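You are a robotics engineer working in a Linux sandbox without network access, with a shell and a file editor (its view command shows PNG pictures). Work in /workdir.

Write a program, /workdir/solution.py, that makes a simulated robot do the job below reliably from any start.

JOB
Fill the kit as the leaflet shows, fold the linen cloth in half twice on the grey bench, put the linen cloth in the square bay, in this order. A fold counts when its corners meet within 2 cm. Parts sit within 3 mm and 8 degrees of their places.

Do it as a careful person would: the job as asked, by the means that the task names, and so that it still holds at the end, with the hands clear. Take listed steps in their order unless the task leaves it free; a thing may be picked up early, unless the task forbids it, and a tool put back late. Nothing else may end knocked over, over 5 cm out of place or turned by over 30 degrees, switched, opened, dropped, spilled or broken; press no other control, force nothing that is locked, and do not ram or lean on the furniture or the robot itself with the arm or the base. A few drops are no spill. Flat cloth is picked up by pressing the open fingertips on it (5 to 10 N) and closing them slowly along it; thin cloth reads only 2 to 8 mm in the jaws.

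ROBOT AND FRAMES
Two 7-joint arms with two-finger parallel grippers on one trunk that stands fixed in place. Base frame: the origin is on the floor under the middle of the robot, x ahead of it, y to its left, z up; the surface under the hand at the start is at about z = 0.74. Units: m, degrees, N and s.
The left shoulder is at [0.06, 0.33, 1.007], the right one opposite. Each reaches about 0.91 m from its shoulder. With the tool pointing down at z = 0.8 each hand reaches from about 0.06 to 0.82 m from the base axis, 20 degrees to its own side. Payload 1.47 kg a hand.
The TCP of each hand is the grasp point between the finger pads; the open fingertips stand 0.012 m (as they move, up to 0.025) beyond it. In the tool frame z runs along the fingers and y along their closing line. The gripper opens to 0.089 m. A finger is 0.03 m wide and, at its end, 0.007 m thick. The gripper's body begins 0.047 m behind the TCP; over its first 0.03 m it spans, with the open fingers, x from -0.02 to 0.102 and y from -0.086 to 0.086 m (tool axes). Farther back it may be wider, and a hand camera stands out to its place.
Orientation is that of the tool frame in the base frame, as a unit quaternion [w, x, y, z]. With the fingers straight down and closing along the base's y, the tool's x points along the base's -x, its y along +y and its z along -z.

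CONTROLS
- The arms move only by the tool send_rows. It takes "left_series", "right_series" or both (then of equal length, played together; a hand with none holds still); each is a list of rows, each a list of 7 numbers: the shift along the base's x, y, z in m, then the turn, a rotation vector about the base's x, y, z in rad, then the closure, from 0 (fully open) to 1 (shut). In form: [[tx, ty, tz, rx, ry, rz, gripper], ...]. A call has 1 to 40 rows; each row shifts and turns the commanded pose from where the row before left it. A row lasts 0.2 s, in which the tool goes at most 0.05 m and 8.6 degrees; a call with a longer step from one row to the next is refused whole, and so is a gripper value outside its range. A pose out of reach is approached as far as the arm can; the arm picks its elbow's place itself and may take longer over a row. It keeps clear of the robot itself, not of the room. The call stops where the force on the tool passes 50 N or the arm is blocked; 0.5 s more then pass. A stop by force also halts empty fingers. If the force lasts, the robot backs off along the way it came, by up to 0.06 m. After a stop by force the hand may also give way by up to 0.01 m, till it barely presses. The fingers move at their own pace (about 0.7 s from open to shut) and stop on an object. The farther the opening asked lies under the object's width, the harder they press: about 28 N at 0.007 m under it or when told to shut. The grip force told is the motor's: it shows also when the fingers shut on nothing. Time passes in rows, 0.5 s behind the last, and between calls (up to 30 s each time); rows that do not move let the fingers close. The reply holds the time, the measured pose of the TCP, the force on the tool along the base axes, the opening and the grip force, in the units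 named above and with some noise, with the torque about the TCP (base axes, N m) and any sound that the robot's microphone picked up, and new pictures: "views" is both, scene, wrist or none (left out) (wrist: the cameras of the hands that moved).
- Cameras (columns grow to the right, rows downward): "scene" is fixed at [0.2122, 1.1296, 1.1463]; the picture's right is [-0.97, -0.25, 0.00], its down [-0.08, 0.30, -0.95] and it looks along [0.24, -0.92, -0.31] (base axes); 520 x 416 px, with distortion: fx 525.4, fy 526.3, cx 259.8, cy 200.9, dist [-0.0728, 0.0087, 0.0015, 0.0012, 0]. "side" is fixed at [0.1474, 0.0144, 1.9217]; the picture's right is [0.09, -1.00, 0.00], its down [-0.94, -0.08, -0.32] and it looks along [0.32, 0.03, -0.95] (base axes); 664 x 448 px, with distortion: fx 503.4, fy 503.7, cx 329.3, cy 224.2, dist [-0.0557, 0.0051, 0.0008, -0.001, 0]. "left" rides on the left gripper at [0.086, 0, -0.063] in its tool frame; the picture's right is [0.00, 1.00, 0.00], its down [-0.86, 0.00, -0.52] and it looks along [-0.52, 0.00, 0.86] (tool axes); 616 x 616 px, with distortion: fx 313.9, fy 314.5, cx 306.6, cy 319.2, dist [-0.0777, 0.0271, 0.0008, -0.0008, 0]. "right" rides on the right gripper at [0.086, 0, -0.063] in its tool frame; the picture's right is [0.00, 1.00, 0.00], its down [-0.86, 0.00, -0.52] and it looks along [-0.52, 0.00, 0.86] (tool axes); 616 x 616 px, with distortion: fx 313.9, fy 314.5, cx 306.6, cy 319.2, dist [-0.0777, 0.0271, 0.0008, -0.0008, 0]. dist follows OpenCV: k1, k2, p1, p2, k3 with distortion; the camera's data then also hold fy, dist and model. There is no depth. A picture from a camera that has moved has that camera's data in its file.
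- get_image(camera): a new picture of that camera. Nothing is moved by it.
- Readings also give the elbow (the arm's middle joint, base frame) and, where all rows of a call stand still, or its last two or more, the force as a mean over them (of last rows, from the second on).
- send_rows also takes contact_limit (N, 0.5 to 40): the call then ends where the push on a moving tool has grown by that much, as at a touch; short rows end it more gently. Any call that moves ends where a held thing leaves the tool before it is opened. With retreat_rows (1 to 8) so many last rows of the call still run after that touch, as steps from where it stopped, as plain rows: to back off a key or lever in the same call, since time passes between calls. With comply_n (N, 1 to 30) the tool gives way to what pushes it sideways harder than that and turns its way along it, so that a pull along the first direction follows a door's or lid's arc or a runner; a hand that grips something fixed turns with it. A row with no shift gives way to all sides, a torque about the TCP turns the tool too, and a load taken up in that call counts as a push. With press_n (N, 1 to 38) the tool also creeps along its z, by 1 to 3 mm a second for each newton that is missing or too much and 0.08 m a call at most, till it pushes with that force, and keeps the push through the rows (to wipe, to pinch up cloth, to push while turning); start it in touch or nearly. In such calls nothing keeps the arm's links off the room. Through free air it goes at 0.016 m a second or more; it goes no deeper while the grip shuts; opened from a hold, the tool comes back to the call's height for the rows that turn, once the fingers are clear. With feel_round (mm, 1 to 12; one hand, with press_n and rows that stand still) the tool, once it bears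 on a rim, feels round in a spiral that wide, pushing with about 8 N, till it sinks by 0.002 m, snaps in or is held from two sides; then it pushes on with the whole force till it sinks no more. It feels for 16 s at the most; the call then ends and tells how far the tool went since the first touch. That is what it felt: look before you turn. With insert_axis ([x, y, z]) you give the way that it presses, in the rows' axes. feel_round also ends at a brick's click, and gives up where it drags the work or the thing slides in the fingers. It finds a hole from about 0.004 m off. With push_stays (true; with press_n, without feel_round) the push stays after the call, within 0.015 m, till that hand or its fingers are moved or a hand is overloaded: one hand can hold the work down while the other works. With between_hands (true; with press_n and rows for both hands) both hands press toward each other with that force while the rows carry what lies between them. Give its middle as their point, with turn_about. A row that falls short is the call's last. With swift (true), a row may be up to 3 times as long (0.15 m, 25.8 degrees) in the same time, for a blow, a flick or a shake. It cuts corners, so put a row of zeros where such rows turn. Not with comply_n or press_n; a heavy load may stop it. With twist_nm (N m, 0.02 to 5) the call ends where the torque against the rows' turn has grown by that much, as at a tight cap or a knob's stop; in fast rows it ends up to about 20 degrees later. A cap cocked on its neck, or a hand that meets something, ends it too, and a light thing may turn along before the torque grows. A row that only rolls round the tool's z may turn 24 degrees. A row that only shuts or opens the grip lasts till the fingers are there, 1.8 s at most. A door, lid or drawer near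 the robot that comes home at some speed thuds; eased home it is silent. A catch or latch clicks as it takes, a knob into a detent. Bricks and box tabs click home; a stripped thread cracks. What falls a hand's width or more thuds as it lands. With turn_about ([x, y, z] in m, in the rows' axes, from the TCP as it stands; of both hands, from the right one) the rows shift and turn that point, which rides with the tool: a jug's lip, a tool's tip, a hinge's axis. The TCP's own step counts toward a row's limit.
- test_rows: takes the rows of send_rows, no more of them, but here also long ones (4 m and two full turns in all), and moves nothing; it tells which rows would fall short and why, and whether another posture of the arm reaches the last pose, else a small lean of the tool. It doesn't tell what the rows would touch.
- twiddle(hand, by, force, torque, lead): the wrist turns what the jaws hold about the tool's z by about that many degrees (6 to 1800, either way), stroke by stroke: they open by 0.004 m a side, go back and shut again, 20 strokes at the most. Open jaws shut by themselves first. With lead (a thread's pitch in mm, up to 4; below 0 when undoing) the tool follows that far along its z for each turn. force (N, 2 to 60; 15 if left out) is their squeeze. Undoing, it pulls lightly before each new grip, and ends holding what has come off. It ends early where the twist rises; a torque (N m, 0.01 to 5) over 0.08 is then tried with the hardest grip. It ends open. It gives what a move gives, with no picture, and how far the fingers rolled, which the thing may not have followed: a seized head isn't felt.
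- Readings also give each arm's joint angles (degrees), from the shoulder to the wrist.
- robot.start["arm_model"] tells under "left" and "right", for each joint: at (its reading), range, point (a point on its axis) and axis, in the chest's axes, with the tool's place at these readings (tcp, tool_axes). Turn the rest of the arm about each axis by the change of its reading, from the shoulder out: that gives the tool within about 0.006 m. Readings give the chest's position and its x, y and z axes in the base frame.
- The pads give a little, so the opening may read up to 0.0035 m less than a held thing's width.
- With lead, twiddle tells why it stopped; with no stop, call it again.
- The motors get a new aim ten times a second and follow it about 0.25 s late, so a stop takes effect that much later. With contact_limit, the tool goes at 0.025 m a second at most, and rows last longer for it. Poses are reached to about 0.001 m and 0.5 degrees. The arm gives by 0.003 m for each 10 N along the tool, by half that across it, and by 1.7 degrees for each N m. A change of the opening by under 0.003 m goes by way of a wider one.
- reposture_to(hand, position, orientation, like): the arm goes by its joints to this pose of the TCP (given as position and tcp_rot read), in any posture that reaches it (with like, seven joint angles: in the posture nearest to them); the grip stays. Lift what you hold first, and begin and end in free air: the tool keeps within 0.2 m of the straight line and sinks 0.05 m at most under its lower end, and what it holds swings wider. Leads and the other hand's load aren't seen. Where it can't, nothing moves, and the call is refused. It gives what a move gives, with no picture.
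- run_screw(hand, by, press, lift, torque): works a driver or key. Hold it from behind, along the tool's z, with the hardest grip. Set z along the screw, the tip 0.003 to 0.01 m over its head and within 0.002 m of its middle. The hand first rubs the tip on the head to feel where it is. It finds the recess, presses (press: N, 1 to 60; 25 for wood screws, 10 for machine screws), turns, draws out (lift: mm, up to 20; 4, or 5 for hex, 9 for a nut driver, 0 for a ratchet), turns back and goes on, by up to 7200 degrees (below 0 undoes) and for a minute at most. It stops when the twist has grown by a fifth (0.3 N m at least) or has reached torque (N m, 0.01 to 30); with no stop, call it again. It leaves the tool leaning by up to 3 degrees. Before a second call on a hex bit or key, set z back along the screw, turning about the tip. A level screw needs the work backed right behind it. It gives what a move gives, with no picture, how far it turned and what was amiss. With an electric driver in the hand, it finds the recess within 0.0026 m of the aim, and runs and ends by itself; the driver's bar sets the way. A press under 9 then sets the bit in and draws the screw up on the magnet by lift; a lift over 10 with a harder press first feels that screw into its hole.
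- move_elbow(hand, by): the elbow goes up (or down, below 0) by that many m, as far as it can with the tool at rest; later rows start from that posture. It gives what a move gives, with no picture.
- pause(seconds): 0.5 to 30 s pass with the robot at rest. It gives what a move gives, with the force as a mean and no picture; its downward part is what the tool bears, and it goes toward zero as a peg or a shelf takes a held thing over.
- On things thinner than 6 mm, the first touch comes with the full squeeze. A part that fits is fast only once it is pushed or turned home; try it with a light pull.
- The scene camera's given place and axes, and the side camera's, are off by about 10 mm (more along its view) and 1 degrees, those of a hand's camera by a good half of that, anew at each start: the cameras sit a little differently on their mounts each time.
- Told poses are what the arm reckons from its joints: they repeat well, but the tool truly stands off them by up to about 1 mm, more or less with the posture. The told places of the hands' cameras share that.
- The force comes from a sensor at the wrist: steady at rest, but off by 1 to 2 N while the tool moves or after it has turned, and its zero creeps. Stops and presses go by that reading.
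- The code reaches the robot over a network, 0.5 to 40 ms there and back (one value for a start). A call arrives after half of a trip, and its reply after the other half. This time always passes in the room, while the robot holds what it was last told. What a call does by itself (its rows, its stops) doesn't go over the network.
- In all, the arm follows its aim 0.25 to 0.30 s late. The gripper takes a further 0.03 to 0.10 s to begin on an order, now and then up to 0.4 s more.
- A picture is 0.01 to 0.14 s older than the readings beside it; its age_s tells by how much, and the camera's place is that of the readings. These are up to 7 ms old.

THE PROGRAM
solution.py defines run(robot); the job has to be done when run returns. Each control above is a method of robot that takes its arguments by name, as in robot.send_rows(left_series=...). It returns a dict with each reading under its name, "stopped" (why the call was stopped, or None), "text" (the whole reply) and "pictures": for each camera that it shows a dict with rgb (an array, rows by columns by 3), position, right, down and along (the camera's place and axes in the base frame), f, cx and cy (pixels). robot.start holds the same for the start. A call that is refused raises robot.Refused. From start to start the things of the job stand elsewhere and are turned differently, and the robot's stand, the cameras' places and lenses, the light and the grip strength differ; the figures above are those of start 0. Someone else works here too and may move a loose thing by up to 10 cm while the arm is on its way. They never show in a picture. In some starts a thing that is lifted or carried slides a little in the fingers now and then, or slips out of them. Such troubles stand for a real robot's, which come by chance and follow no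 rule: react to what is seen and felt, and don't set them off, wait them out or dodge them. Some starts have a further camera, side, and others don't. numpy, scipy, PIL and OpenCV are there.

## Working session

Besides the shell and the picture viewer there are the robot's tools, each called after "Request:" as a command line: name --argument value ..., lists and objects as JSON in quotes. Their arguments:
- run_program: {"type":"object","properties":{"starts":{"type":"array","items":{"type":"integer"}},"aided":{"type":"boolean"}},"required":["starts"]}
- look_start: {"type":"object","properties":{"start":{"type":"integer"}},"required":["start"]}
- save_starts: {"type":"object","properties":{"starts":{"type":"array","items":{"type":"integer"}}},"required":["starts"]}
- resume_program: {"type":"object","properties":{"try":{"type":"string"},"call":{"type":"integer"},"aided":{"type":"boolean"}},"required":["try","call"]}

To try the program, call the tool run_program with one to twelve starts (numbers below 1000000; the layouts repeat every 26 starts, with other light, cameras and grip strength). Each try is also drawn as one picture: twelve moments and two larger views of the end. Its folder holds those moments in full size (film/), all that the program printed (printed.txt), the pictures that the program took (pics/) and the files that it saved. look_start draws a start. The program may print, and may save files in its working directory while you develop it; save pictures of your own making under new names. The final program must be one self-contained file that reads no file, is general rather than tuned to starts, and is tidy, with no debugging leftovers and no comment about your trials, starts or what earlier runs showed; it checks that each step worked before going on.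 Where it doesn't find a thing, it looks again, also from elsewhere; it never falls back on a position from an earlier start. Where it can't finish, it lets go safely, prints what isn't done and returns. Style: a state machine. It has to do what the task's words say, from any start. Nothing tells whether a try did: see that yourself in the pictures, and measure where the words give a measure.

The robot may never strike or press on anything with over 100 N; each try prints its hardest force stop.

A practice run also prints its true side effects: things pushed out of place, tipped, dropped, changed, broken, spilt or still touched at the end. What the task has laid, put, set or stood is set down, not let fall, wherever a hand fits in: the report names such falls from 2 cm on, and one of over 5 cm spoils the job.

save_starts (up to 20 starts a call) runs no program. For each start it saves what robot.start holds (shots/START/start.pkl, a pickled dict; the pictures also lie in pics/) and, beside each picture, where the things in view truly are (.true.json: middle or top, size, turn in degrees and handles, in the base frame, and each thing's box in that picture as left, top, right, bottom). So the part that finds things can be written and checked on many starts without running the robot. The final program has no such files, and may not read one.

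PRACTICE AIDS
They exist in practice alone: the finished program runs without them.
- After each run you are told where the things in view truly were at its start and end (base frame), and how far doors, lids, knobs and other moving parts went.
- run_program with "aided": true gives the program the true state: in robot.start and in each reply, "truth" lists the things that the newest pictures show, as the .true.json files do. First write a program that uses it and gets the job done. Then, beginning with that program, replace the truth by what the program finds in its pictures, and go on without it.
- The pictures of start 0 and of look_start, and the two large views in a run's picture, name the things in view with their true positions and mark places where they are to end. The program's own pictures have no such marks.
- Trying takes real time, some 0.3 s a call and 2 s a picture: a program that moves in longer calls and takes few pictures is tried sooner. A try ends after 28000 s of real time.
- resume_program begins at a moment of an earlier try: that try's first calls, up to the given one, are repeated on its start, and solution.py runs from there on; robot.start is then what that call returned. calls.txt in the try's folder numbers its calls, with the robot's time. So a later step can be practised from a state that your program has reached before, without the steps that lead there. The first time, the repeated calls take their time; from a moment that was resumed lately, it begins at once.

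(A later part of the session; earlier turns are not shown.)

```bash
cd /workdir; cat src/c_camera.py; sed -n 1,110p src/d_kit.py; cat src/f_plan.py
```

```text
# --------------------------------------------------------------------------
# Cameras
# --------------------------------------------------------------------------

CAMERA_PLACE = np.array([0.086, 0.0, -0.063])
CAMERA_SLANT = 31.0


def viewpoint(target, distance, yaw, slant=0.0, raised=0.0):
    """Waypoint from which the hand camera sees target slant degrees off the vertical, and raised over its axis."""
    frame = tool_frame(yaw, CAMERA_SLANT - slant - raised)
    sight = turn(UP, yaw) @ turn([0, 1, 0], -slant) @ -UP
    return Way(target - distance * sight - frame @ CAMERA_PLACE, frame)


class View:
    """A picture from a hand camera, placed with that hand's calibration."""

    def __init__(self, picture, hand):
        self.rgb = np.ascontiguousarray(picture["rgb"][:, :, :3])
        self.hand = hand
        self.tool_position, self.tool_frame = hand.measured()
        self.opening = hand.opening
        self.told_place = vec(picture["position"])
        axes = np.array([picture["right"], picture["down"], picture["along"]], float).T
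        self.told_axes = Rotation.from_matrix(axes).as_matrix()
        self.focal = vec(picture["f"], picture.get("fy", picture["f"]))
        self.centre = vec(picture["cx"], picture["cy"])
        self.distortion = vec(picture.get("dist", np.zeros(5)))
        self.calibrate(hand.mount_error)

    def calibrate(self, error):
        self.place = self.told_place + self.told_axes @ error[:3]
        self.axes = self.told_axes @ from_rotvec(error[3:6])

    def project(self, points):
        local = (np.asarray(points) - self.place) @ self.axes
        depth = np.maximum(local[..., 2], 1e-3)
        x, y = np.clip(local[..., 0] / depth, -3, 3), np.clip(local[..., 1] / depth, -3, 3)
        k1, k2, p1, p2, k3 = self.distortion
        square = np.minimum(x * x + y * y, 2.5)
        radial = 1 + square * (k1 + square * (k2 + square * k3))
        bent = np.stack([x * radial + 2 * p1 * x * y + p2 * (square + 2 * x * x),
                         y * radial + p1 * (square + 2 * y * y) + 2 * p2 * x * y], -1)
        return bent * self.focal + self.centre

    def rays(self, pixels):
        pixels = np.asarray(pixels, float)
        matrix = np.array([[self.focal[0], 0, self.centre[0]], [0, self.focal[1], self.centre[1]], [0, 0, 1]])
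        flat = cv2.undistortPoints(pixels.reshape(-1, 1, 2), matrix, self.distortion).reshape(-1, 2)
        local = np.column_stack([flat, np.ones(len(flat))])
        return unit(local @ self.axes.T).reshape(*pixels.shape[:-1], 3)

    def on_level(self, pixels, z):
        rays = self.rays(pixels)
        return self.place + rays * ((z - self.place[2]) / np.minimum(rays[..., 2], -1e-3))[..., None]

    @cached_property
    def clear(self):
        """1 where the picture shows the room, 0 on its border and on the hand's own gripper."""
        mask = np.zeros(self.rgb.shape[:2], np.float32)
        mask[4:-4, 4:-4] = 1.0
        for box in gripper_boxes(self.opening)[:-2]:
            corners = np.array(list(itertools.product(*(box + [[-0.001], [0.001]]).T)))
            corners[:, 2] = np.maximum(corners[:, 2], -0.07)
            pixels = self.project(self.tool_position + corners @ self.tool_frame.T)
            cv2.fillConvexPoly(mask, cv2.convexHull(pixels.astype(np.int32)), 0.0)
        return mask

    @cached_property
    def smooth(self):
        return blur(self.rgb.astype(np.float32), 0.7)

    @cached_property
    def tones(self):
        """The picture in tones(), less the colour cast and its general brightness."""
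        picture = tones(self.smooth)
        level = np.percentile(picture[::4, ::4, 0][self.clear[::4, ::4] > 0], 65)
        return picture - np.float32([level, *self.hand.colour_cast])

    def sample(self, image, points):
        return sample(image, self.project(points))


def tones(rgb):
    """Brightness and two colour axes, in which a colour cast is a mere offset."""
    red, green, blue = np.moveaxis(np.log(np.asarray(rgb, np.float32) + 12.0), -1, 0)
    return np.stack([(red + green + blue) / 3.0, 2.0 * (red - green), 2.0 * (blue - green)], -1)


def ramp(values, zero_at, one_at):
    return np.clip((values - zero_at) / (one_at - zero_at), 0.0, 1.0)


def blur(image, sigma):
    return cv2.GaussianBlur(image, (0, 0), sigma)


def sample(image, pixels):
    """Bilinear values at (column, row) places; zero outside the image."""
    flat = np.asarray(pixels, np.float32).reshape(-1, 2)
    padded = np.zeros((-(-len(flat) // 1024), 1024, 2), np.float32)
    padded.reshape(-1, 2)[:len(flat)] = flat
    values = cv2.remap(image, padded, None, cv2.INTER_LINEAR)
    return values.reshape(-1, *image.shape[2:])[:len(flat)].reshape(np.shape(pixels)[:-1] + image.shape[2:])


# --------------------------------------------------------------------------
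# The kit, its parts and the bench around it
# --------------------------------------------------------------------------
# Places are in the kit's frame: origin under its middle, x away from the robot.

BENCH_Z = 0.740
BOARD_Z = 0.752
FLOOR_Z = 0.757
SEAT_Z = 0.760
RAIL_Z = 0.760
RIM_Z = 0.772
BENCH_FRONT = -0.167
BENCH_END = -0.652
LEAFLET_X = (0.186, 0.339)
LEAFLET_Y = (-0.112, 0.308)
LEAFLET_TOP = 1.017
BOARD_X = (-0.147, 0.383)
BOARD_Y = (-0.197, 0.393)
KIT_X, KIT_Y = (-0.118, 0.118), (-0.178, 0.178)
BAY_X, BAY_Y = (-0.087, 0.087), (-0.170, 0.004)
BAY_MIDDLE = (0.0, -0.083)
RAIL_X = (-0.065, 0.065)
WOOD = (215, 185, 135)
WOOD_HUE = (0.24, -0.48)
OWN, PALE, EITHER = range(3)


@dataclass(frozen=True)
class Shape:
    """A turned part, in mm from its foot."""
    bands: tuple  # lower height and radius, upper height and radius, finish
    discs: tuple  # height, radius and finish of circles that show from above
    spot: float  # height of the middle of its coloured bulk
    holds: tuple  # where to grip: height on the part, and how far behind the fingertips; the best first
    pocket_mm: float

    @property
    def height(self):
        return self.bands[-1][2] / 1000.0

    @property
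    def radius(self):
        return max(band[3] for band in self.bands) / 1000.0


JAR = Shape(((0, 16, 19, 16, PALE), (19, 17, 29, 17, OWN)), ((29, 17, OWN),), 25, ((24, 7), (26, 5)), 17.5)
MOULD = Shape(((0, 22, 22, 22, OWN),), ((22, 22, OWN), (22, 15, OWN)), 18, ((20, 3.5),), 22.5)
BEAKER = Shape(((0, 16.5, 40, 17.3, OWN),), ((40, 17.3, OWN), (40, 14.3, OWN)), 26, ((30, 11), (32, 7), (26, 5)), 17.5)
TINT = Shape(((0, 11.3, 40, 11.3, EITHER), (45, 8, 55, 8, PALE), (55, 5, 70, 2.8, OWN)), (), 32, ((31, 11), (34, 6)), 12)
GLOSS = Shape(((0, 12, 43, 12, OWN), (43, 8.8, 78, 8.8, PALE)), ((78, 8.8, PALE),), 24, ((34, 11), (37, 6)), 12.5)
RESIN = Shape(((0, 13.8, 52, 13.8, OWN), (57, 10, 70, 10, OWN), (70, 6.5, 94, 2, OWN)), (), 36, ((41, 11), (45, 6)), 14.5)


@dataclass(frozen=True)
class Part:
    name: str
    shape: Shape
    hue: object  # two colour axes as in tones(), or "black" or "white"
    row: int
    column: int
    mark: tuple  # colour of its pocket's floor

    @property
    def pocket(self):
        return 0.081 - 0.054 * self.row, 0.1445 - 0.054 * self.column

    @property
    def pocket_radius(self):
        return self.shape.pocket_mm / 1000.0

    @property
    def sunk(self):
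        """The part as much as shows of it in its pocket."""
        lowest = (1000.0 * (RIM_Z - SEAT_Z), *self.shape.bands[0][1:])
        return replace(self, shape=replace(self.shape, bands=(lowest, *self.shape.bands[1:])))


LEAFLET = (
    Part("yellow tint bottle", TINT, (0.44, -2.6), 0, 2, (170, 130, 30)),
    Part("small resin bottle", RESIN, "black", 0, 1, (45, 38, 38)),
    Part("red tint bottle", TINT, (2.35, -0.26), 0, 0, (145, 35, 32)),
    Part("blue gel jar", JAR, (-0.62, 0.40), 1, 2, (85, 125, 165)),
    Part("gloss bottle", GLOSS, (-0.8, -0.28), 1, 1, (45, 105, 95)),
    Part("purple gel jar", JAR, (0.60, 0.92), 1, 0, (120, 75, 145)),
    Part("green gel jar", JAR, (-0.39, -0.95), 2, 2, (100, 130, 65)),
    Part("beige gel jar", JAR, (0.24, -0.48), 2, 1, (160, 130, 90)),
    Part("pink gel jar", JAR, (0.77, 0.21), 2, 0, (180, 95, 110)),
    Part("ring mould", MOULD, "white", 3, 2, (160, 150, 140)),
    Part("mixing beaker", BEAKER, (1.45, -1.85), 3, 0, (160, 85, 35)),
)


@dataclass
class Kit:
    """Where the kit stands."""
    middle: np.ndarray
    yaw: float

    def to_base(self, points):
        return np.asarray(points, float) @ turn(UP, self.yaw).T + vec(self.middle, 0.0)

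    def from_base(self, points):
        return (np.asarray(points, float) - vec(self.middle, 0.0)) @ turn(UP, self.yaw)

    def at(self, x, y, z):
        return self.to_base(vec(x, y, z))

    def may_hold_parts(self, points, on_kit):
        """Whether the points lie over the bench, and off the leaflet's stand and, if asked, the kit."""
        x, y, _ = np.moveaxis(self.from_base(points), -1, 0)
# --------------------------------------------------------------------------
# Planning grips and routes
# --------------------------------------------------------------------------

APPROACH = 0.07
BERTH = 0.012
RELEASE_GAP = 0.008
PEDESTAL_RADIUS = 0.075


@dataclass
class Grip:
    """How a part sits in the fingers: its middle and its axis in the tool frame."""
    part: Part
    middle: np.ndarray
    axis: np.ndarray

    @classmethod
    def of(cls, placement, position, frame):
        return cls(placement.part, (placement.middle - position) @ frame, placement.axis @ frame)

    def held(self, position, frame):
        return Placement(self.part, position + frame @ self.middle, frame @ self.axis)

    def tool_pose(self, placement, closing):
        """The pose of the tool that holds a placement, with the fingers closing along a direction."""
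        def basis(side, axis):
            side = unit(side - (side @ axis) * axis)
            return np.column_stack([np.cross(side, axis), side, axis])

        frame = basis(closing, placement.axis) @ basis(vec(0, 1, 0), self.axis).T
        return placement.middle - frame @ self.middle, frame


def possible_grips(part):
    """Grips with what speaks against each, the best first."""
    shape, grips = part.shape, []
    for (rank, (height, depth)), cant, aside in itertools.product(
            enumerate(shape.holds), (0, 15, -15, 30, -30, 45, -45, 58, -58), (0.0, 0.008, -0.008)):
        if cant or not aside:
            axis = vec(np.sin(np.radians(cant)), 0.0, -np.cos(np.radians(cant)))
            point = vec(aside, 0.0, tip_beyond(2 * shape.radius) - depth / 1000.0)
            middle = point + (shape.height / 2 - height / 1000.0) * axis
            grips.append((abs(cant) / 15.0 + 0.4 * rank + 60.0 * abs(aside), Grip(part, middle, axis)))
    return sorted(grips, key=lambda grip: grip[0])


class Scene:
    """What stands on the bench, as far as it is known, and how to get past it."""

    def __init__(self, rig, kit):
        self.kit, self.placements = kit, {}
        sheet = [kit.at(np.interp(z, (BOARD_Z, LEAFLET_TOP), LEAFLET_X) + back, y, z)
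                 for y in np.linspace(*LEAFLET_Y, 22) for z in np.linspace(BOARD_Z, LEAFLET_TOP, 18)
                 for back in (-0.005, 0.015)]
        pedestals = [vec(hand.shoulder[:2], z) + PEDESTAL_RADIUS * circle(16)
                     for hand in (rig.left, rig.right) for z in np.arange(0.75, 1.08, 0.025)]
        wall = [kit.at(x, BENCH_END - 0.005, z) for x in np.arange(-0.3, 0.5, 0.025) for z in np.arange(0.75, 1.4, 0.025)]
        self.fixtures = np.vstack([sheet, *pedestals, wall])

    def obstacles(self, without=None):
        return np.vstack([self.fixtures, *(p.skin() for p in self.placements.values() if p.part != without)])

    def gaps(self, position, frame, opening, obstacles):
        """The gripper's distance from the obstacles' points, and from the ground."""
        boxes = gripper_boxes(opening)
        local = (obstacles - position) @ frame
        local = local[np.all(abs(local - (0.02, 0.0, -0.1)) < (0.12, 0.13, 0.17), 1)][:, None]
        outside = norm(np.maximum(np.maximum(boxes[:, 0] - local, local - boxes[:, 1]), 0.0))
        points = gripper_points(position, frame, opening)
        return outside.min(initial=0.03), np.min(points[:, 2] - self.kit.surface(points, 0.002))

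    def best_approach(self, hand, grip, placement, openings, shunned=()):
        """Cost, tool pose and opening of the best way to stand with a grip at a placement."""
        level = unit(np.cross(UP, placement.axis)) if placement.tilt > 5.0 else heading(0.0)
        obstacles, best = self.obstacles(without=placement.part), (np.inf, None, None, None)
        for spin in range(0, 360, 180 if placement.tilt > 70.0 else 15):
            position, frame = grip.tool_pose(placement, turn(placement.axis, spin) @ level)
            reach = min(hand.reach_margin(position + lift * UP, frame) for lift in (0.0, APPROACH))
            roll, lean = abs(hand.roll(position, frame)), angle_between(frame[:, 2], -UP)
            if reach < 0.003 or roll > 150.0 or lean > 62.0:
                continue
            effort = (roll / 150.0) ** 4 + 0.3 * roll / 150.0 + 2.0 * ramp(reach, 0.04, 0.0) + lean / 60.0
            effort += sum(3.0 for other in shunned if norm(to_rotvec(frame @ other.T)) < 0.6)
            for narrower, opening in enumerate(openings):
                if effort < best[0]:
                    gaps = np.array([self.gaps(position + lift * UP, frame, opening, obstacles)
                                     for lift in (0.0, 0.015, 0.03)]).min(0)
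                    cost = effort + 0.6 * narrower + 4.0 * ramp(gaps[0], 0.012, 0.0) ** 2
                    if gaps[0] > 0.001 and gaps[1] > 0.001 and cost < best[0]:
                        best = cost, position, frame, opening
        return best

    def plan_move(self, hand, source, targets, shunned):
        """The grip, the tool's pose and opening at the source, and the target of the best move.

        Targets come with what speaks against each."""
        width, best = 2 * source.part.shape.radius, (np.inf,)
        for drawback, grip in possible_grips(source.part):
            if drawback > best[0] - 0.5:
                break
            cost, *pick = self.best_approach(hand, grip, source, (width + 0.018, width + 0.009), shunned)
            for objection, target in targets:
                if drawback + cost + objection < best[0]:
                    total = drawback + cost + objection + self.best_approach(hand, grip, target, [width + RELEASE_GAP])[0]
                    best = min(best, (total, grip, *pick, target), key=lambda plan: plan[0])
        if best[0] == np.inf:
            raise Trouble(f"no way to grip the {source.part.name}")
        return best[1:]

    def is_free(self, hand, position, frame, opening, obstacles, grip=None):
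        """Whether a pose is in reach, and the hand with what it holds well clear of everything."""
        if hand.reach_margin(position, frame) < 0.0 or min(self.gaps(position, frame, opening, obstacles)) < BERTH:
            return False
        if grip is None:
            return True
        points = grip.held(position, frame).skin()[::3]
        near = obstacles[norm(obstacles - position) < 0.12]
        return min(np.min(points[:, 2] - self.kit.surface(points, 0.01)),
                   norm(near[:, None] - points).min(initial=1.0)) > BERTH

    def route(self, hand, goal, grip=None):
        """Waypoints that lead up, across and down to the goal, as low as is safe."""
        obstacles = self.obstacles(without=grip and grip.part)
        halfway = (hand.position + goal.position) / 2
        detour = halfway + 0.12 * heading(bearing(halfway - hand.shoulder))
        for lift, vias in itertools.product(np.arange(0.0, 0.2, 0.015), ([], [detour])):
            z = max(hand.position[2], goal.position[2]) + lift
            ways = [Way(vec(hand.position[:2], z)), Way(), *(Way(vec(via[:2], z), step=0.03) for via in vias),
                    Way(vec(goal.position[:2], z), goal.frame, goal.closure, step=0.03), Way()]
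            legs = hand.legs(ways)
            if all(self.is_free(hand, position, frame, hand.opening if grip else FULL_OPENING * (1.0 - row[6]),
                                obstacles, grip) for row, position, frame in hand.rows(legs)[legs[0][2]:]):
                return [*ways, goal]
        raise Trouble("no free route")

    def viewpoints(self, hand, target, distance, count, without=None):
        """Free poses from which the camera sees a place along well different lines."""
        obstacles, others, options = self.obstacles(), self.obstacles(without), []
        ends = self.placements[without].axis * (1, 1, 0) if without and without.shape is BEAKER else np.zeros(3)
        for yaw, slant, farther in itertools.product(range(0, 360, 20), (31, 18, 44), (0.0, 0.035, 0.07)):
            way = viewpoint(target, distance + farther, yaw, slant)
            if hand.can_take(way.position, way.frame, 0.02) and self.is_free(hand, way.position, way.frame, FULL_OPENING, obstacles):
                sight = unit(way.position + way.frame @ CAMERA_PLACE - target)
                ahead = others[(others - target) @ sight > 0.01] - target
                hidden = ramp(norm(np.cross(ahead, sight)).min(initial=1.0), 0.03, 0.0)
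                cost = abs(slant - 31) / 26 + farther / 0.07 + (hand.roll(way.position, way.frame) / 130) ** 2 + 2 * hidden
                options.append((cost - 5.0 * abs(sight @ ends), sight, way))
        if not options:
            raise Trouble("no free place to look from")
        chosen = []
        for _ in range(count):
            chosen.append(min(options, key=lambda option: option[0] + sum(
                5.0 * ramp(angle_between(option[1], other[1]), 45.0, 0.0) for other in chosen)))
        ways = sorted((way for _, _, way in chosen), key=lambda way: hand.roll(way.position, way.frame))
        return ways if hand.roll(hand.position, hand.frame) < np.mean([hand.roll(w.position, w.frame) for w in ways]) else ways[::-1]
```

```bash
cd /workdir; cat src/g_filler.py; cat dev/r0.py dev/r1.py | head -60; cat off.py maps.py
```

```text
# --------------------------------------------------------------------------
# Filling the kit
# --------------------------------------------------------------------------

SEARCH_AREAS = ((0.02, 0.33), (0.07, 0.42), (-0.04, 0.36), (0.0, 0.1), (0.02, 0.25), (0.0, -0.05))


def standing(part, foot):
    return Placement(part, foot + UP * part.shape.height / 2, UP)


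class Filler:
    """The steps by which one hand brings a part into its pocket."""

    def __init__(self, hand, scene):
        self.hand, self.scene, self.kit = hand, scene, scene.kit
        self.grip, self.target, self.shunned = None, None, []
        self.seated, self.lost_at = set(), None
        self.areas = itertools.cycle(SEARCH_AREAS)

    def seat(self, part):
        return standing(part, self.kit.at(*part.pocket, SEAT_Z))

    def parking(self, part):
        """A free place in the bay, where a part can stand to be gripped anew."""
        others = self.scene.obstacles(without=part)
        feet = [self.kit.at(*(vec(BAY_MIDDLE) + shift), FLOOR_Z) for shift in itertools.product((0, -0.04, 0.04), repeat=2)]
        return standing(part, max(feet, key=lambda foot: min(0.07, norm(others - foot).min())))

    def lose(self, part, place):
        self.scene.placements.pop(part, None)
        self.lost_at = place

    def go(self, goal):
        self.hand.move(*self.scene.route(self.hand, goal, self.grip))

    def look_from(self, ways):
        views = []
        for way in ways:
            way.closure = 0.0
            self.go(way)
            views.append(self.hand.look())
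        return views

    def survey(self):
        """Look over an area from three sides and note where the missing parts are."""
        around = self.kit.at(*next(self.areas), BOARD_Z) if self.lost_at is None else vec(self.lost_at[:2], BOARD_Z)
        self.lost_at, known = None, self.scene.placements
        views = self.look_from(self.scene.viewpoints(self.hand, around, 0.33, 3))
        for least in (SURE_SCORE, SEEN_SCORE):
            for part in LEAFLET:
                placement = None if part in known else find_part(part, views, self.kit, around, 0.24, known.values())
                if placement and placement.score > least:
                    known[part] = placement

    def check_seat(self, part, views):
        """Measure a part that should sit in its pocket, and note whether it does."""
        seat = self.seat(part)
        freedom = (np.eye(3), np.eye(3)) if len(views) > 1 else (np.eye(3)[:2], [])
        seen = right_way_round(refine(replace(seat, part=part.sunk), views, *freedom), views)
        self.seated.discard(part)
        if seen.score > STILL_THERE_SCORE and norm(seen.middle - seat.middle) < 0.004 and seen.tilt < 7.0:
            self.seated.add(part)
            self.scene.placements[part] = seat
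        return part in self.seated

    def inspect(self, part):
        """Measure a part from close by; it is forgotten if it is no longer there."""
        known = self.scene.placements
        views = self.look_from(self.scene.viewpoints(self.hand, known[part].middle, 0.17, 2, part))
        place = known.pop(part).middle
        if not self.check_seat(part, views):
            placement = find_part(part, views, self.kit, place, 0.05, known.values())
            if placement is None:
                self.lose(part, place)
                raise Trouble(f"the {part.name} is not where it was")
            known[part] = placement

    def check_neighbours(self, view, part):
        """Raise if a loose part that is in plain view no longer shows at its place."""
        for other in list(self.scene.placements.values()):
            rest = [p for p in self.scene.placements.values() if p is not other]
            sight = unit(view.place - other.middle)
            covered = any((p.middle - other.middle) @ sight > 0 and
                          norm(np.cross(p.skin() - other.middle, sight)).min() < 0.02 for p in rest)
            in_view = outline(other.part.shape, other.middle, other.axis, view)[2].mean() > 0.85
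            if other.part != part and in_view and not covered and other.part not in self.seated:
                if refine(other, [view], np.eye(3)[:2], [], (6, 4, 3)).score < 0.7 * STILL_THERE_SCORE:
                    self.lose(other.part, other.middle)
                    raise Trouble(f"the {other.part.name} has moved")

    def pick(self, part):
        hand, source, width = self.hand, self.scene.placements[part], 2 * part.shape.radius
        targets = [(0.0, self.seat(part))]
        if norm(source.middle - self.parking(part).middle) > 0.03 or source.tilt > 8.0:
            targets.append((4.0, self.parking(part)))
        grip, position, frame, opening, self.target = self.scene.plan_move(hand, source, targets, self.shunned)
        self.go(Way(position + APPROACH * UP, frame, closure_for(opening + 0.02)))
        view = hand.look()
        seen = refine(source, [view], np.eye(3)[:2], [], (6, 4, 3, 2))
        if seen.score < STILL_THERE_SCORE or norm(seen.middle - source.middle) > 0.004:
            self.shunned.append(frame)
            raise Trouble(f"the {part.name} has moved")
        self.check_neighbours(view, part)
        self.shunned.append(frame)
        position = position + seen.middle - source.middle
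        hand.move(Way(position + APPROACH * UP, closure=closure_for(opening), rows=2))
        if hand.move(Way(position, step=0.01), contact_limit=6.0):
            raise Trouble(f"the fingers met something beside the {part.name}")
        hand.move(Way(closure=closure_for(width - 0.003), rows=3), Way(closure=1.0))
        if not width - 0.006 < hand.opening < width + 0.003:
            hand.move(Way(closure=closure_for(opening), rows=3))
            raise Trouble(f"the fingers missed the {part.name}")
        self.grip, self.shunned = grip, []
        del self.scene.placements[part]
        hand.move(Way(position + 0.01 * UP, rows=2), Way(position + 0.04 * UP, rows=2))
        self.check_hold()

    def holds(self):
        return self.grip is not None and self.hand.opening > 0.5 * self.grip.part.shape.radius

    def check_hold(self):
        if not self.holds():
            raise Trouble(f"the {self.grip.part.name} slipped out")

    def hover(self):
        """Carry the held part over its target and measure the pockets anew; gives the pose in which it sits there."""
        hand, part = self.hand, self.grip.part
        _, position, frame, _ = self.scene.best_approach(hand, self.grip, self.target, [2 * part.shape.radius + RELEASE_GAP])
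        if position is None:
            raise Trouble(f"no way to set the {part.name} down")
        self.go(Way(position + (APPROACH - 0.005) * UP, frame))
        self.check_hold()
        view = hand.look()
        hidden = [self.grip.held(view.tool_position, view.tool_frame), *self.scene.placements.values()]
        return position + pocket_shift(view, [p for p in LEAFLET if p not in self.seated], self.kit, [p.skin() for p in hidden]), frame

    def put(self):
        """Set the held part down at its target; on a pocket's rim it feels round for the way in."""
        def is_down():
            return hand.position[2] < position[2] + 0.005

        hand, part = self.hand, self.grip.part
        into_pocket = np.allclose(self.target.middle, self.seat(part).middle)
        position, frame = self.hover()
        hand.move(Way(vec(position[:2], hand.position[2]), frame), Way(position + 0.02 * UP, step=0.015), Way())
        touched = hand.move(Way(position - 0.01 * UP, step=0.0025), contact_limit=4.0)
        for feeling in ({}, {"feel_round": 4.0}):
            if into_pocket and not is_down():
                hand.move(Way(rows=6), press_n=8.0, insert_axis=[0.0, 0.0, -1.0], **feeling)
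        self.check_hold()
        if not touched or (into_pocket and not is_down()):
            raise Trouble(f"the {part.name} did not come down to its place")
        self.let_go()
        if into_pocket and not self.check_seat(part, [hand.look()]):
            raise Trouble(f"the {part.name} does not show in its pocket")

    def let_go(self):
        hand, part = self.hand, self.grip.part
        hand.move(Way(closure=closure_for(2 * part.shape.radius + RELEASE_GAP)), Way(rows=2))
        self.scene.placements[part], self.grip = self.target, None
        hand.move(Way(hand.position + 0.02 * UP, step=0.01), Way(hand.position + APPROACH * UP, step=0.025),
                  Way(closure=0.2, rows=2))

    def rise(self):
        """Lift the hand straight out of whatever it is in."""
        if self.hand.position[2] < RIM_Z + 0.11:
            self.hand.move(Way(self.hand.position + 0.05 * UP, step=0.015))

    def check_kit(self):
        views = self.look_from(self.scene.viewpoints(self.hand, self.kit.at(0.0, 0.09, RIM_Z), 0.24, 3))
        return all([self.check_seat(part, views) for part in LEAFLET])


def resume(robot):
    np.set_printoptions(precision=1)
    job=Job(robot); rig=job.rig; rig.note(robot.start)
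    kit=Kit(np.array(CAL[0]),CAL[1]); rig.right.mount_error=np.array(CAL[2]); rig.right.colour_cast=np.array(CAL[3])
    sc=Scene(rig,kit)
    for p in LEAFLET: sc.placements[p]=standing(p,kit.at(*p.pocket,SEAT_Z))
    job.folder=Folder(rig,sc); return job,job.folder,rig.right
def guarded(f):
    def g(robot):
        try: f(robot)
        except Exception:
            import traceback; print(traceback.format_exc()[-700:])
        finally: dump()
    return g
def peek(h): return View(h.rig.note(h.rig.robot.get_image(camera=h.side))['pictures'][h.side],h)
def tbox():
    C=own(); m=np.array(TRUTH['linen cloth']['centre']); u=unit((C[2]+C[3]-C[0]-C[1])*(1,1,0)); b=np.cross(UP,u); b*=np.sign(b@(C.mean(0)-m))
    return Box(vec((C.mean(0)-0.065*b)[:2],BENCH_Z),b,0.14,0.28)
def ends(tag,box,h):
    peek(h); C=own()-box.middle; print(f'  {tag} {h.opening*1000:.1f}',mm(C@box.across),'depth',mm(C@box.back),'top',mm(TRUTH['linen cloth']['top_z']-0.74))
def hang(tag,box,h):
    h.rig.wait(0.8); peek(h); C=own()-(h.position+nip_offset(h.frame)); print(f'  {tag} {h.opening*1000:.1f} len',mm(np.sqrt(np.maximum(norm(C)**2-0.065**2,0))),'z',mm(-C[:,2]),'depth',mm(C@box.back),'side',mm(C@box.across))
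DOWN=dict(insert_axis=[0.0,0.0,-1.0])
def tips(M,fr,h,o): return Way(M+h*UP-nip_offset(fr)+(TIP_BEYOND_TCP-tip_beyond(o))*fr[:,2],fr,closure_for(o),step=0.015)
def gather(R,box,strokes,snap=0.03,force=9.0,shift=0.0,log=False,op=0.088,hold=0.0):
    fr=min([tool_frame(bearing(box.back)+s) for s in (0,180)],key=lambda f:abs(R.roll(box.middle,f))); M=box.middle+shift*box.back
    R.move(Way(vec(R.position[:2],max(R.position[2],0.85))),Way(M+0.1*UP,fr,closure_for(op)),tips(M,fr,0.006,op))
    for o in strokes:
        R.move(Way(rows=8),Way(closure=closure_for(o),rows=int((op-o)/0.003)),Way(rows=2),press_n=force,**DOWN)
        if log: ends('gathered',box,R)
        R.move(Way(R.position+0.012*UP,rows=2),Way(R.position+0.012*UP,closure=closure_for(op),rows=4),tips(M,fr,0.006,op))
    R.move(Way(rows=8),Way(closure=closure_for(snap),rows=int((op-snap)/0.003)),Way(rows=2),press_n=force,**DOWN)
    if log: ends('gathered',box,R)
    R.move(Way(closure=closure_for(hold)),Way(rows=3),press_n=force,**DOWN); ends('shut',box,R)
    R.move(Way(R.position+0.08*UP,step=0.015),Way(R.position+0.15*UP,step=0.02)); hang('hang',box,R)
def nways(R,end,back,path,ridge=None,step=0.015):
    ways=[]
    for d,h,t in path:
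        fr=min([tool_frame(bearing(back)+s) for s in (90,-90)],key=lambda f:norm(to_rotvec(f@R.frame.T))) if ridge is None else tool_frame(ridge)
        f=turn(np.cross(back,UP),t)@fr; ways.append(Way(end+d*back+h*UP-nip_offset(f),f,step=step))
    return ways
def rel(tag,h,back,shot=True):
    if shot: peek(h)
    C=own(); D=C-C.mean(0); print(f'  {tag} {h.opening*1000:.1f} S{spread(C)*1000:.0f} back',mm(D@back),'side',mm(D@np.cross(back,UP)),'z',mm(C[:,2]-0.741),'top',mm(TRUTH['linen cloth']['top_z']-0.74),TRUTH['linen cloth']['lies_open'])
def laydown(F,R,L,tilt=35,low=0.012,endx=0.0):
    back=heading(F.kit.yaw-90); end=F.kit.at(endx,-0.30,BENCH_Z); run=0.21
    w=nways(R,end,back,[(run+0.02,L+0.07,tilt),(run,L+0.02,tilt),(run*.75,L*.8,tilt),(run*.5,L*.57,tilt),(run*.25,L*.33,tilt),(0,low,tilt)])
    R.move(w[0],Way(rows=4),*w[1:]); rel('down',R,back)
    p=w[-1].position-0.07*w[-1].frame[:,2]
    R.move(Way(closure=closure_for(0.035),rows=6),Way(rows=2),Way(p,step=0.008),Way(p+0.05*UP))
    R.move(R.within_reach(viewpoint(end+0.04*back,0.22,-180,10,12))); R.move(Way(closure=0.0),Way(rows=2)); rel('free',R,back); F.back=back
    return ClothMap.of_bench(peek(R),F.kit)
def ostow(F,R,m,inset=0.03,op=0.04,high=0.06,force=8,tilt=25):
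    box=m.box(F.back); C=own().mean(0); s=np.sign((C-box.middle)@box.across); O=box.at(-1,-s); back=unit(box.at(1,s)-O); N=O+inset*back
    print('  box',mm([box.depth,box.width]))
    fr=min([tool_frame(bearing(back)+a) for a in (90,-90)],key=lambda f:abs(R.roll(N,f)))
    R.move(Way(N+0.1*UP,fr,closure_for(op)),tips(N,fr,0.016,op))
    R.move(Way(rows=10),Way(closure=closure_for(HOLD_OPENING),rows=int(op/0.003)),Way(rows=3),press_n=force,**DOWN); rel('held',R,F.back)
    k=F.kit; to=k.at(*BAY_MIDDLE,FLOOR_Z); bk=unit(heading(k.yaw-90)+np.sign(back[0])*heading(k.yaw)); end=to-(0.099-inset-0.012)*bk
    R.move(Way(R.position+0.04*UP-0.02*back,step=0.01),Way(R.position+0.2*UP,step=0.02),Way(rows=3)); rel('hang',R,F.back)
# offline helpers: load library and logged views
import pickle,glob,cv2,numpy as np,types,sys
src=''.join(open(f).read() for f in sorted(glob.glob('/workdir/src/*.py')))
open('/tmp/libcat.py','w').write(src)
sys.path.insert(0,'/tmp'); sys.dont_write_bytecode=True
from libcat import *
np.set_printoptions(precision=4,suppress=True,linewidth=200)
class FakeRig(Rig):
    def __init__(s,state):
        s.state=state; s.left,s.right=Hand(s,'left'),Hand(s,'right')
def views(path,tags=None,side=None):
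    if not path.endswith('.pkl'): path=f'/workdir/runs/{path}/log.pkl'
    out=[]
    for l in pickle.load(open(path,'rb')):
        if tags and l['tag'] not in tags: continue
        if side and l['side']!=side: continue
        rig=FakeRig(l['state']); h=getattr(rig,l['side']); h.mount_error=l['err']
        pic=dict(l['pic']); pic['rgb']=cv2.imdecode(pic['png'],1)
        v=View(pic,h); v.truth=l['truth']; v.tag=l['tag']; v.rig=rig; out.append(v)
    return out
def save(name,ims,cols=3,w=None):
    ims=[np.ascontiguousarray(i) for i in ims]
    if w: ims=[cv2.resize(i,(w,int(i.shape[0]*w/i.shape[1])),interpolation=cv2.INTER_AREA if w<i.shape[1] else cv2.INTER_CUBIC) for i in ims]
    H=max(i.shape[0] for i in ims); W=max(i.shape[1] for i in ims)
    ims=[np.pad(i if i.ndim==3 else np.dstack([i]*3),((0,H-i.shape[0]),(0,W-i.shape[1]),(0,0))) for i in ims]
    while len(ims)%cols: ims.append(ims[0]*0)
    cv2.imwrite(f'/workdir/v/{name}.png',np.vstack([np.hstack(ims[i:i+cols]) for i in range(0,len(ims),cols)])[:,:,::-1])
import os
def calibrated(run,tags=None):
    """left views of a survey run with calibration applied"""
    f=f'/workdir/runs/{run}/cal.pkl'
    V=views(run,side='left')
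    if os.path.exists(f): mid,yaw,err=pickle.load(open(f,'rb')); kit=Kit(mid,yaw)
    else:
        W=[v for v in V if v.tag in('over','lkit')]; K=np.array(W[1].truth['class kit']['centre'])
        kit,err=calibrate(W,K+[0,0.09,0]); pickle.dump((kit.middle,kit.yaw,err),open(f,'wb'))
    T={}
    for v in V: v.calibrate(err); T.update(v.truth)
    cast=colour_cast([v for v in V if v.tag=='lkit'],kit)
    for v in V: v.hand.colour_cast=cast
    return [v for v in V if not tags or v.tag in tags],kit,T

def draw(v,pls,scale=1,im=None):
    if im is None: im=cv2.resize(v.rgb,None,fx=scale,fy=scale,interpolation=cv2.INTER_CUBIC)
    for p in pls:
        if p is None: continue
        pts,_,sh=outline(p.part.shape,p.middle,p.axis,v)
        for q in v.project(pts[sh]): cv2.circle(im,tuple(((q+0.5)*scale-0.5).round().astype(int)),1 if scale>1 else 0,(0,255,0),-1)
    return im

def logged(run):
    """views of a Job run with calibration and cast as the program had them, and the kit"""
    V=views(run); K=None
    W=[v for v in V if v.tag.startswith('find_kit') and v.hand.side=='left']
    f=f'/workdir/runs/{run}/cal.pkl'
    if os.path.exists(f): mid,yaw,err=pickle.load(open(f,'rb')); kit=Kit(mid,yaw)
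    else:
        kit,err=calibrate(W[-5:],np.array(W[-1].truth['class kit']['centre'])+[0,0.09,0]); pickle.dump((kit.middle,kit.yaw,err),open(f,'wb'))
    for v in W: v.calibrate(err)
    cast=colour_cast(W[-5:],kit); T={}
    for v in V:
        if v.hand.side=='left': v.hand.colour_cast=cast
        T.update(v.truth); v.all=dict(T)
    return V,kit
def P(n): return [q for q in LEAFLET if q.name.startswith(n)][0]
def closeup(v,pl,half=0.06,size=480,dots=True):
    c=v.project(pl.middle); r=half*v.focal[0]/((pl.middle-v.place)@v.axes[:,2]); k=size/(2*r)
    M=np.array([[k,0,size/2-k*c[0]],[0,k,size/2-k*c[1]]]); im=cv2.warpAffine(v.rgb,M,(size,size),flags=cv2.INTER_CUBIC)
    if dots:
        pts,out,sh=outline(pl.part.shape,pl.middle,pl.axis,v)
        f=edge_fit(pl.part,*(v.sample(v.tones,pts+w*out) for w in(-1.5,1.5)))
        for q,ff in zip(v.project(pts[sh]),f[sh]): cv2.circle(im,tuple((M@[*q,1]).round().astype(int)),2,(int(255*(1-ff)),int(255*ff),0),-1)
    return im

def top(v,c,half=0.16,cell=0.001,z=0.741,marks=True):
    s=-np.arange(-half,half,cell); g=level_grid(c[0]+s,c[1]+s,z); im=v.sample(v.rgb,g).copy()
    if marks and 'linen cloth' in v.truth:
        for i,q in enumerate(v.truth['linen cloth']['own_corners']):
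            r=v.on_level(v.project(np.array(q)),z); p=(int(round((c[1]+half-r[1])/cell)),int(round((c[0]+half-r[0])/cell)))
            cv2.circle(im,p,2,(255,0,0),-1); cv2.putText(im,str(i),(p[0]+5,p[1]),0,0.45,(255,255,0),1)
    return im

def kit_of(run):
    for v in views(run):
        if 'class kit' in v.truth: return Kit(np.array(v.truth['class kit']['centre'][:2]),0.0)
def drawmap(cl,v,half=0.16,cell=0.0008,text='',least=0.15):
    m=cl.map; c=m.middle; im=top(v,c,half,cell); f=lambda r:(int(round((c[1]+half-r[1])/cell)),int(round((c[0]+half-r[0])/cell)))
    for q in m.outline[::3]: cv2.circle(im,f(q),0,(0,255,0),-1)
    for k in cl.corners:
        if k.score>least:
            col=(0,255,255) if k.striped else (255,0,255)
            for e in k.edges: cv2.line(im,f(k.tip),f(k.tip+0.015*e),col,1)
            cv2.putText(im,f'{k.score*100:.0f}/{(k.tip[2]-BENCH_Z)*1000:.0f}',f(k.tip-0.014*k.inward+[-0.004,0.02,0]),0,0.45,col,1)
    cv2.putText(im,text,(5,20),0,0.6,(255,255,0),2)
    return im
def pplan(p,kit):
    d=lambda s:tuple(s.attitude.tolist())
    c=p.course
    return 'none' if c is None else f"cost {p.cost:.1f} back {bearing(c.back):.0f} n{len(c.path)} c{c.cost:.1f} end {kit.from_base(c.path[-2])[:2].round(2)} {[(d(a),d(b)) for a,b in zip(p.takes,p.carries)]}"

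def loadrun(r):
    V=views(r); cal=eval([l for l in open(f'/workdir/runs/{r}/dev.txt') if l.startswith('CAL')][0][4:]); kit=Kit(np.array(cal[0]),cal[1])
    for v in V: v.hand.colour_cast=np.array(cal[3])
    return V,kit
from off import *
# maps.py cols size run:look,look ...
def looks(V):
    idx=[i for i,v in enumerate(V) if v.tag.startswith('find_cloth')]
    return [V[idx[k]:idx[k]+3] for k in range(0,len(idx)-2,3)]
if __name__=='__main__':
    ims=[]
    for a in sys.argv[3:]:
        r,ks=a.split(':'); V,kit=loadrun(r.replace('_','_start')); L=looks(V)
        for k in (map(int,ks.split(',')) if ks else range(len(L))):
            try: cl=Cloth(L[k],kit); ims.append(drawmap(cl,L[k][1],0.2,0.4/int(sys.argv[2]),f'{r}:{k}',0.3))
            except Exception as e: print(a,k,e)
    save('a',ims,int(sys.argv[1]))
```

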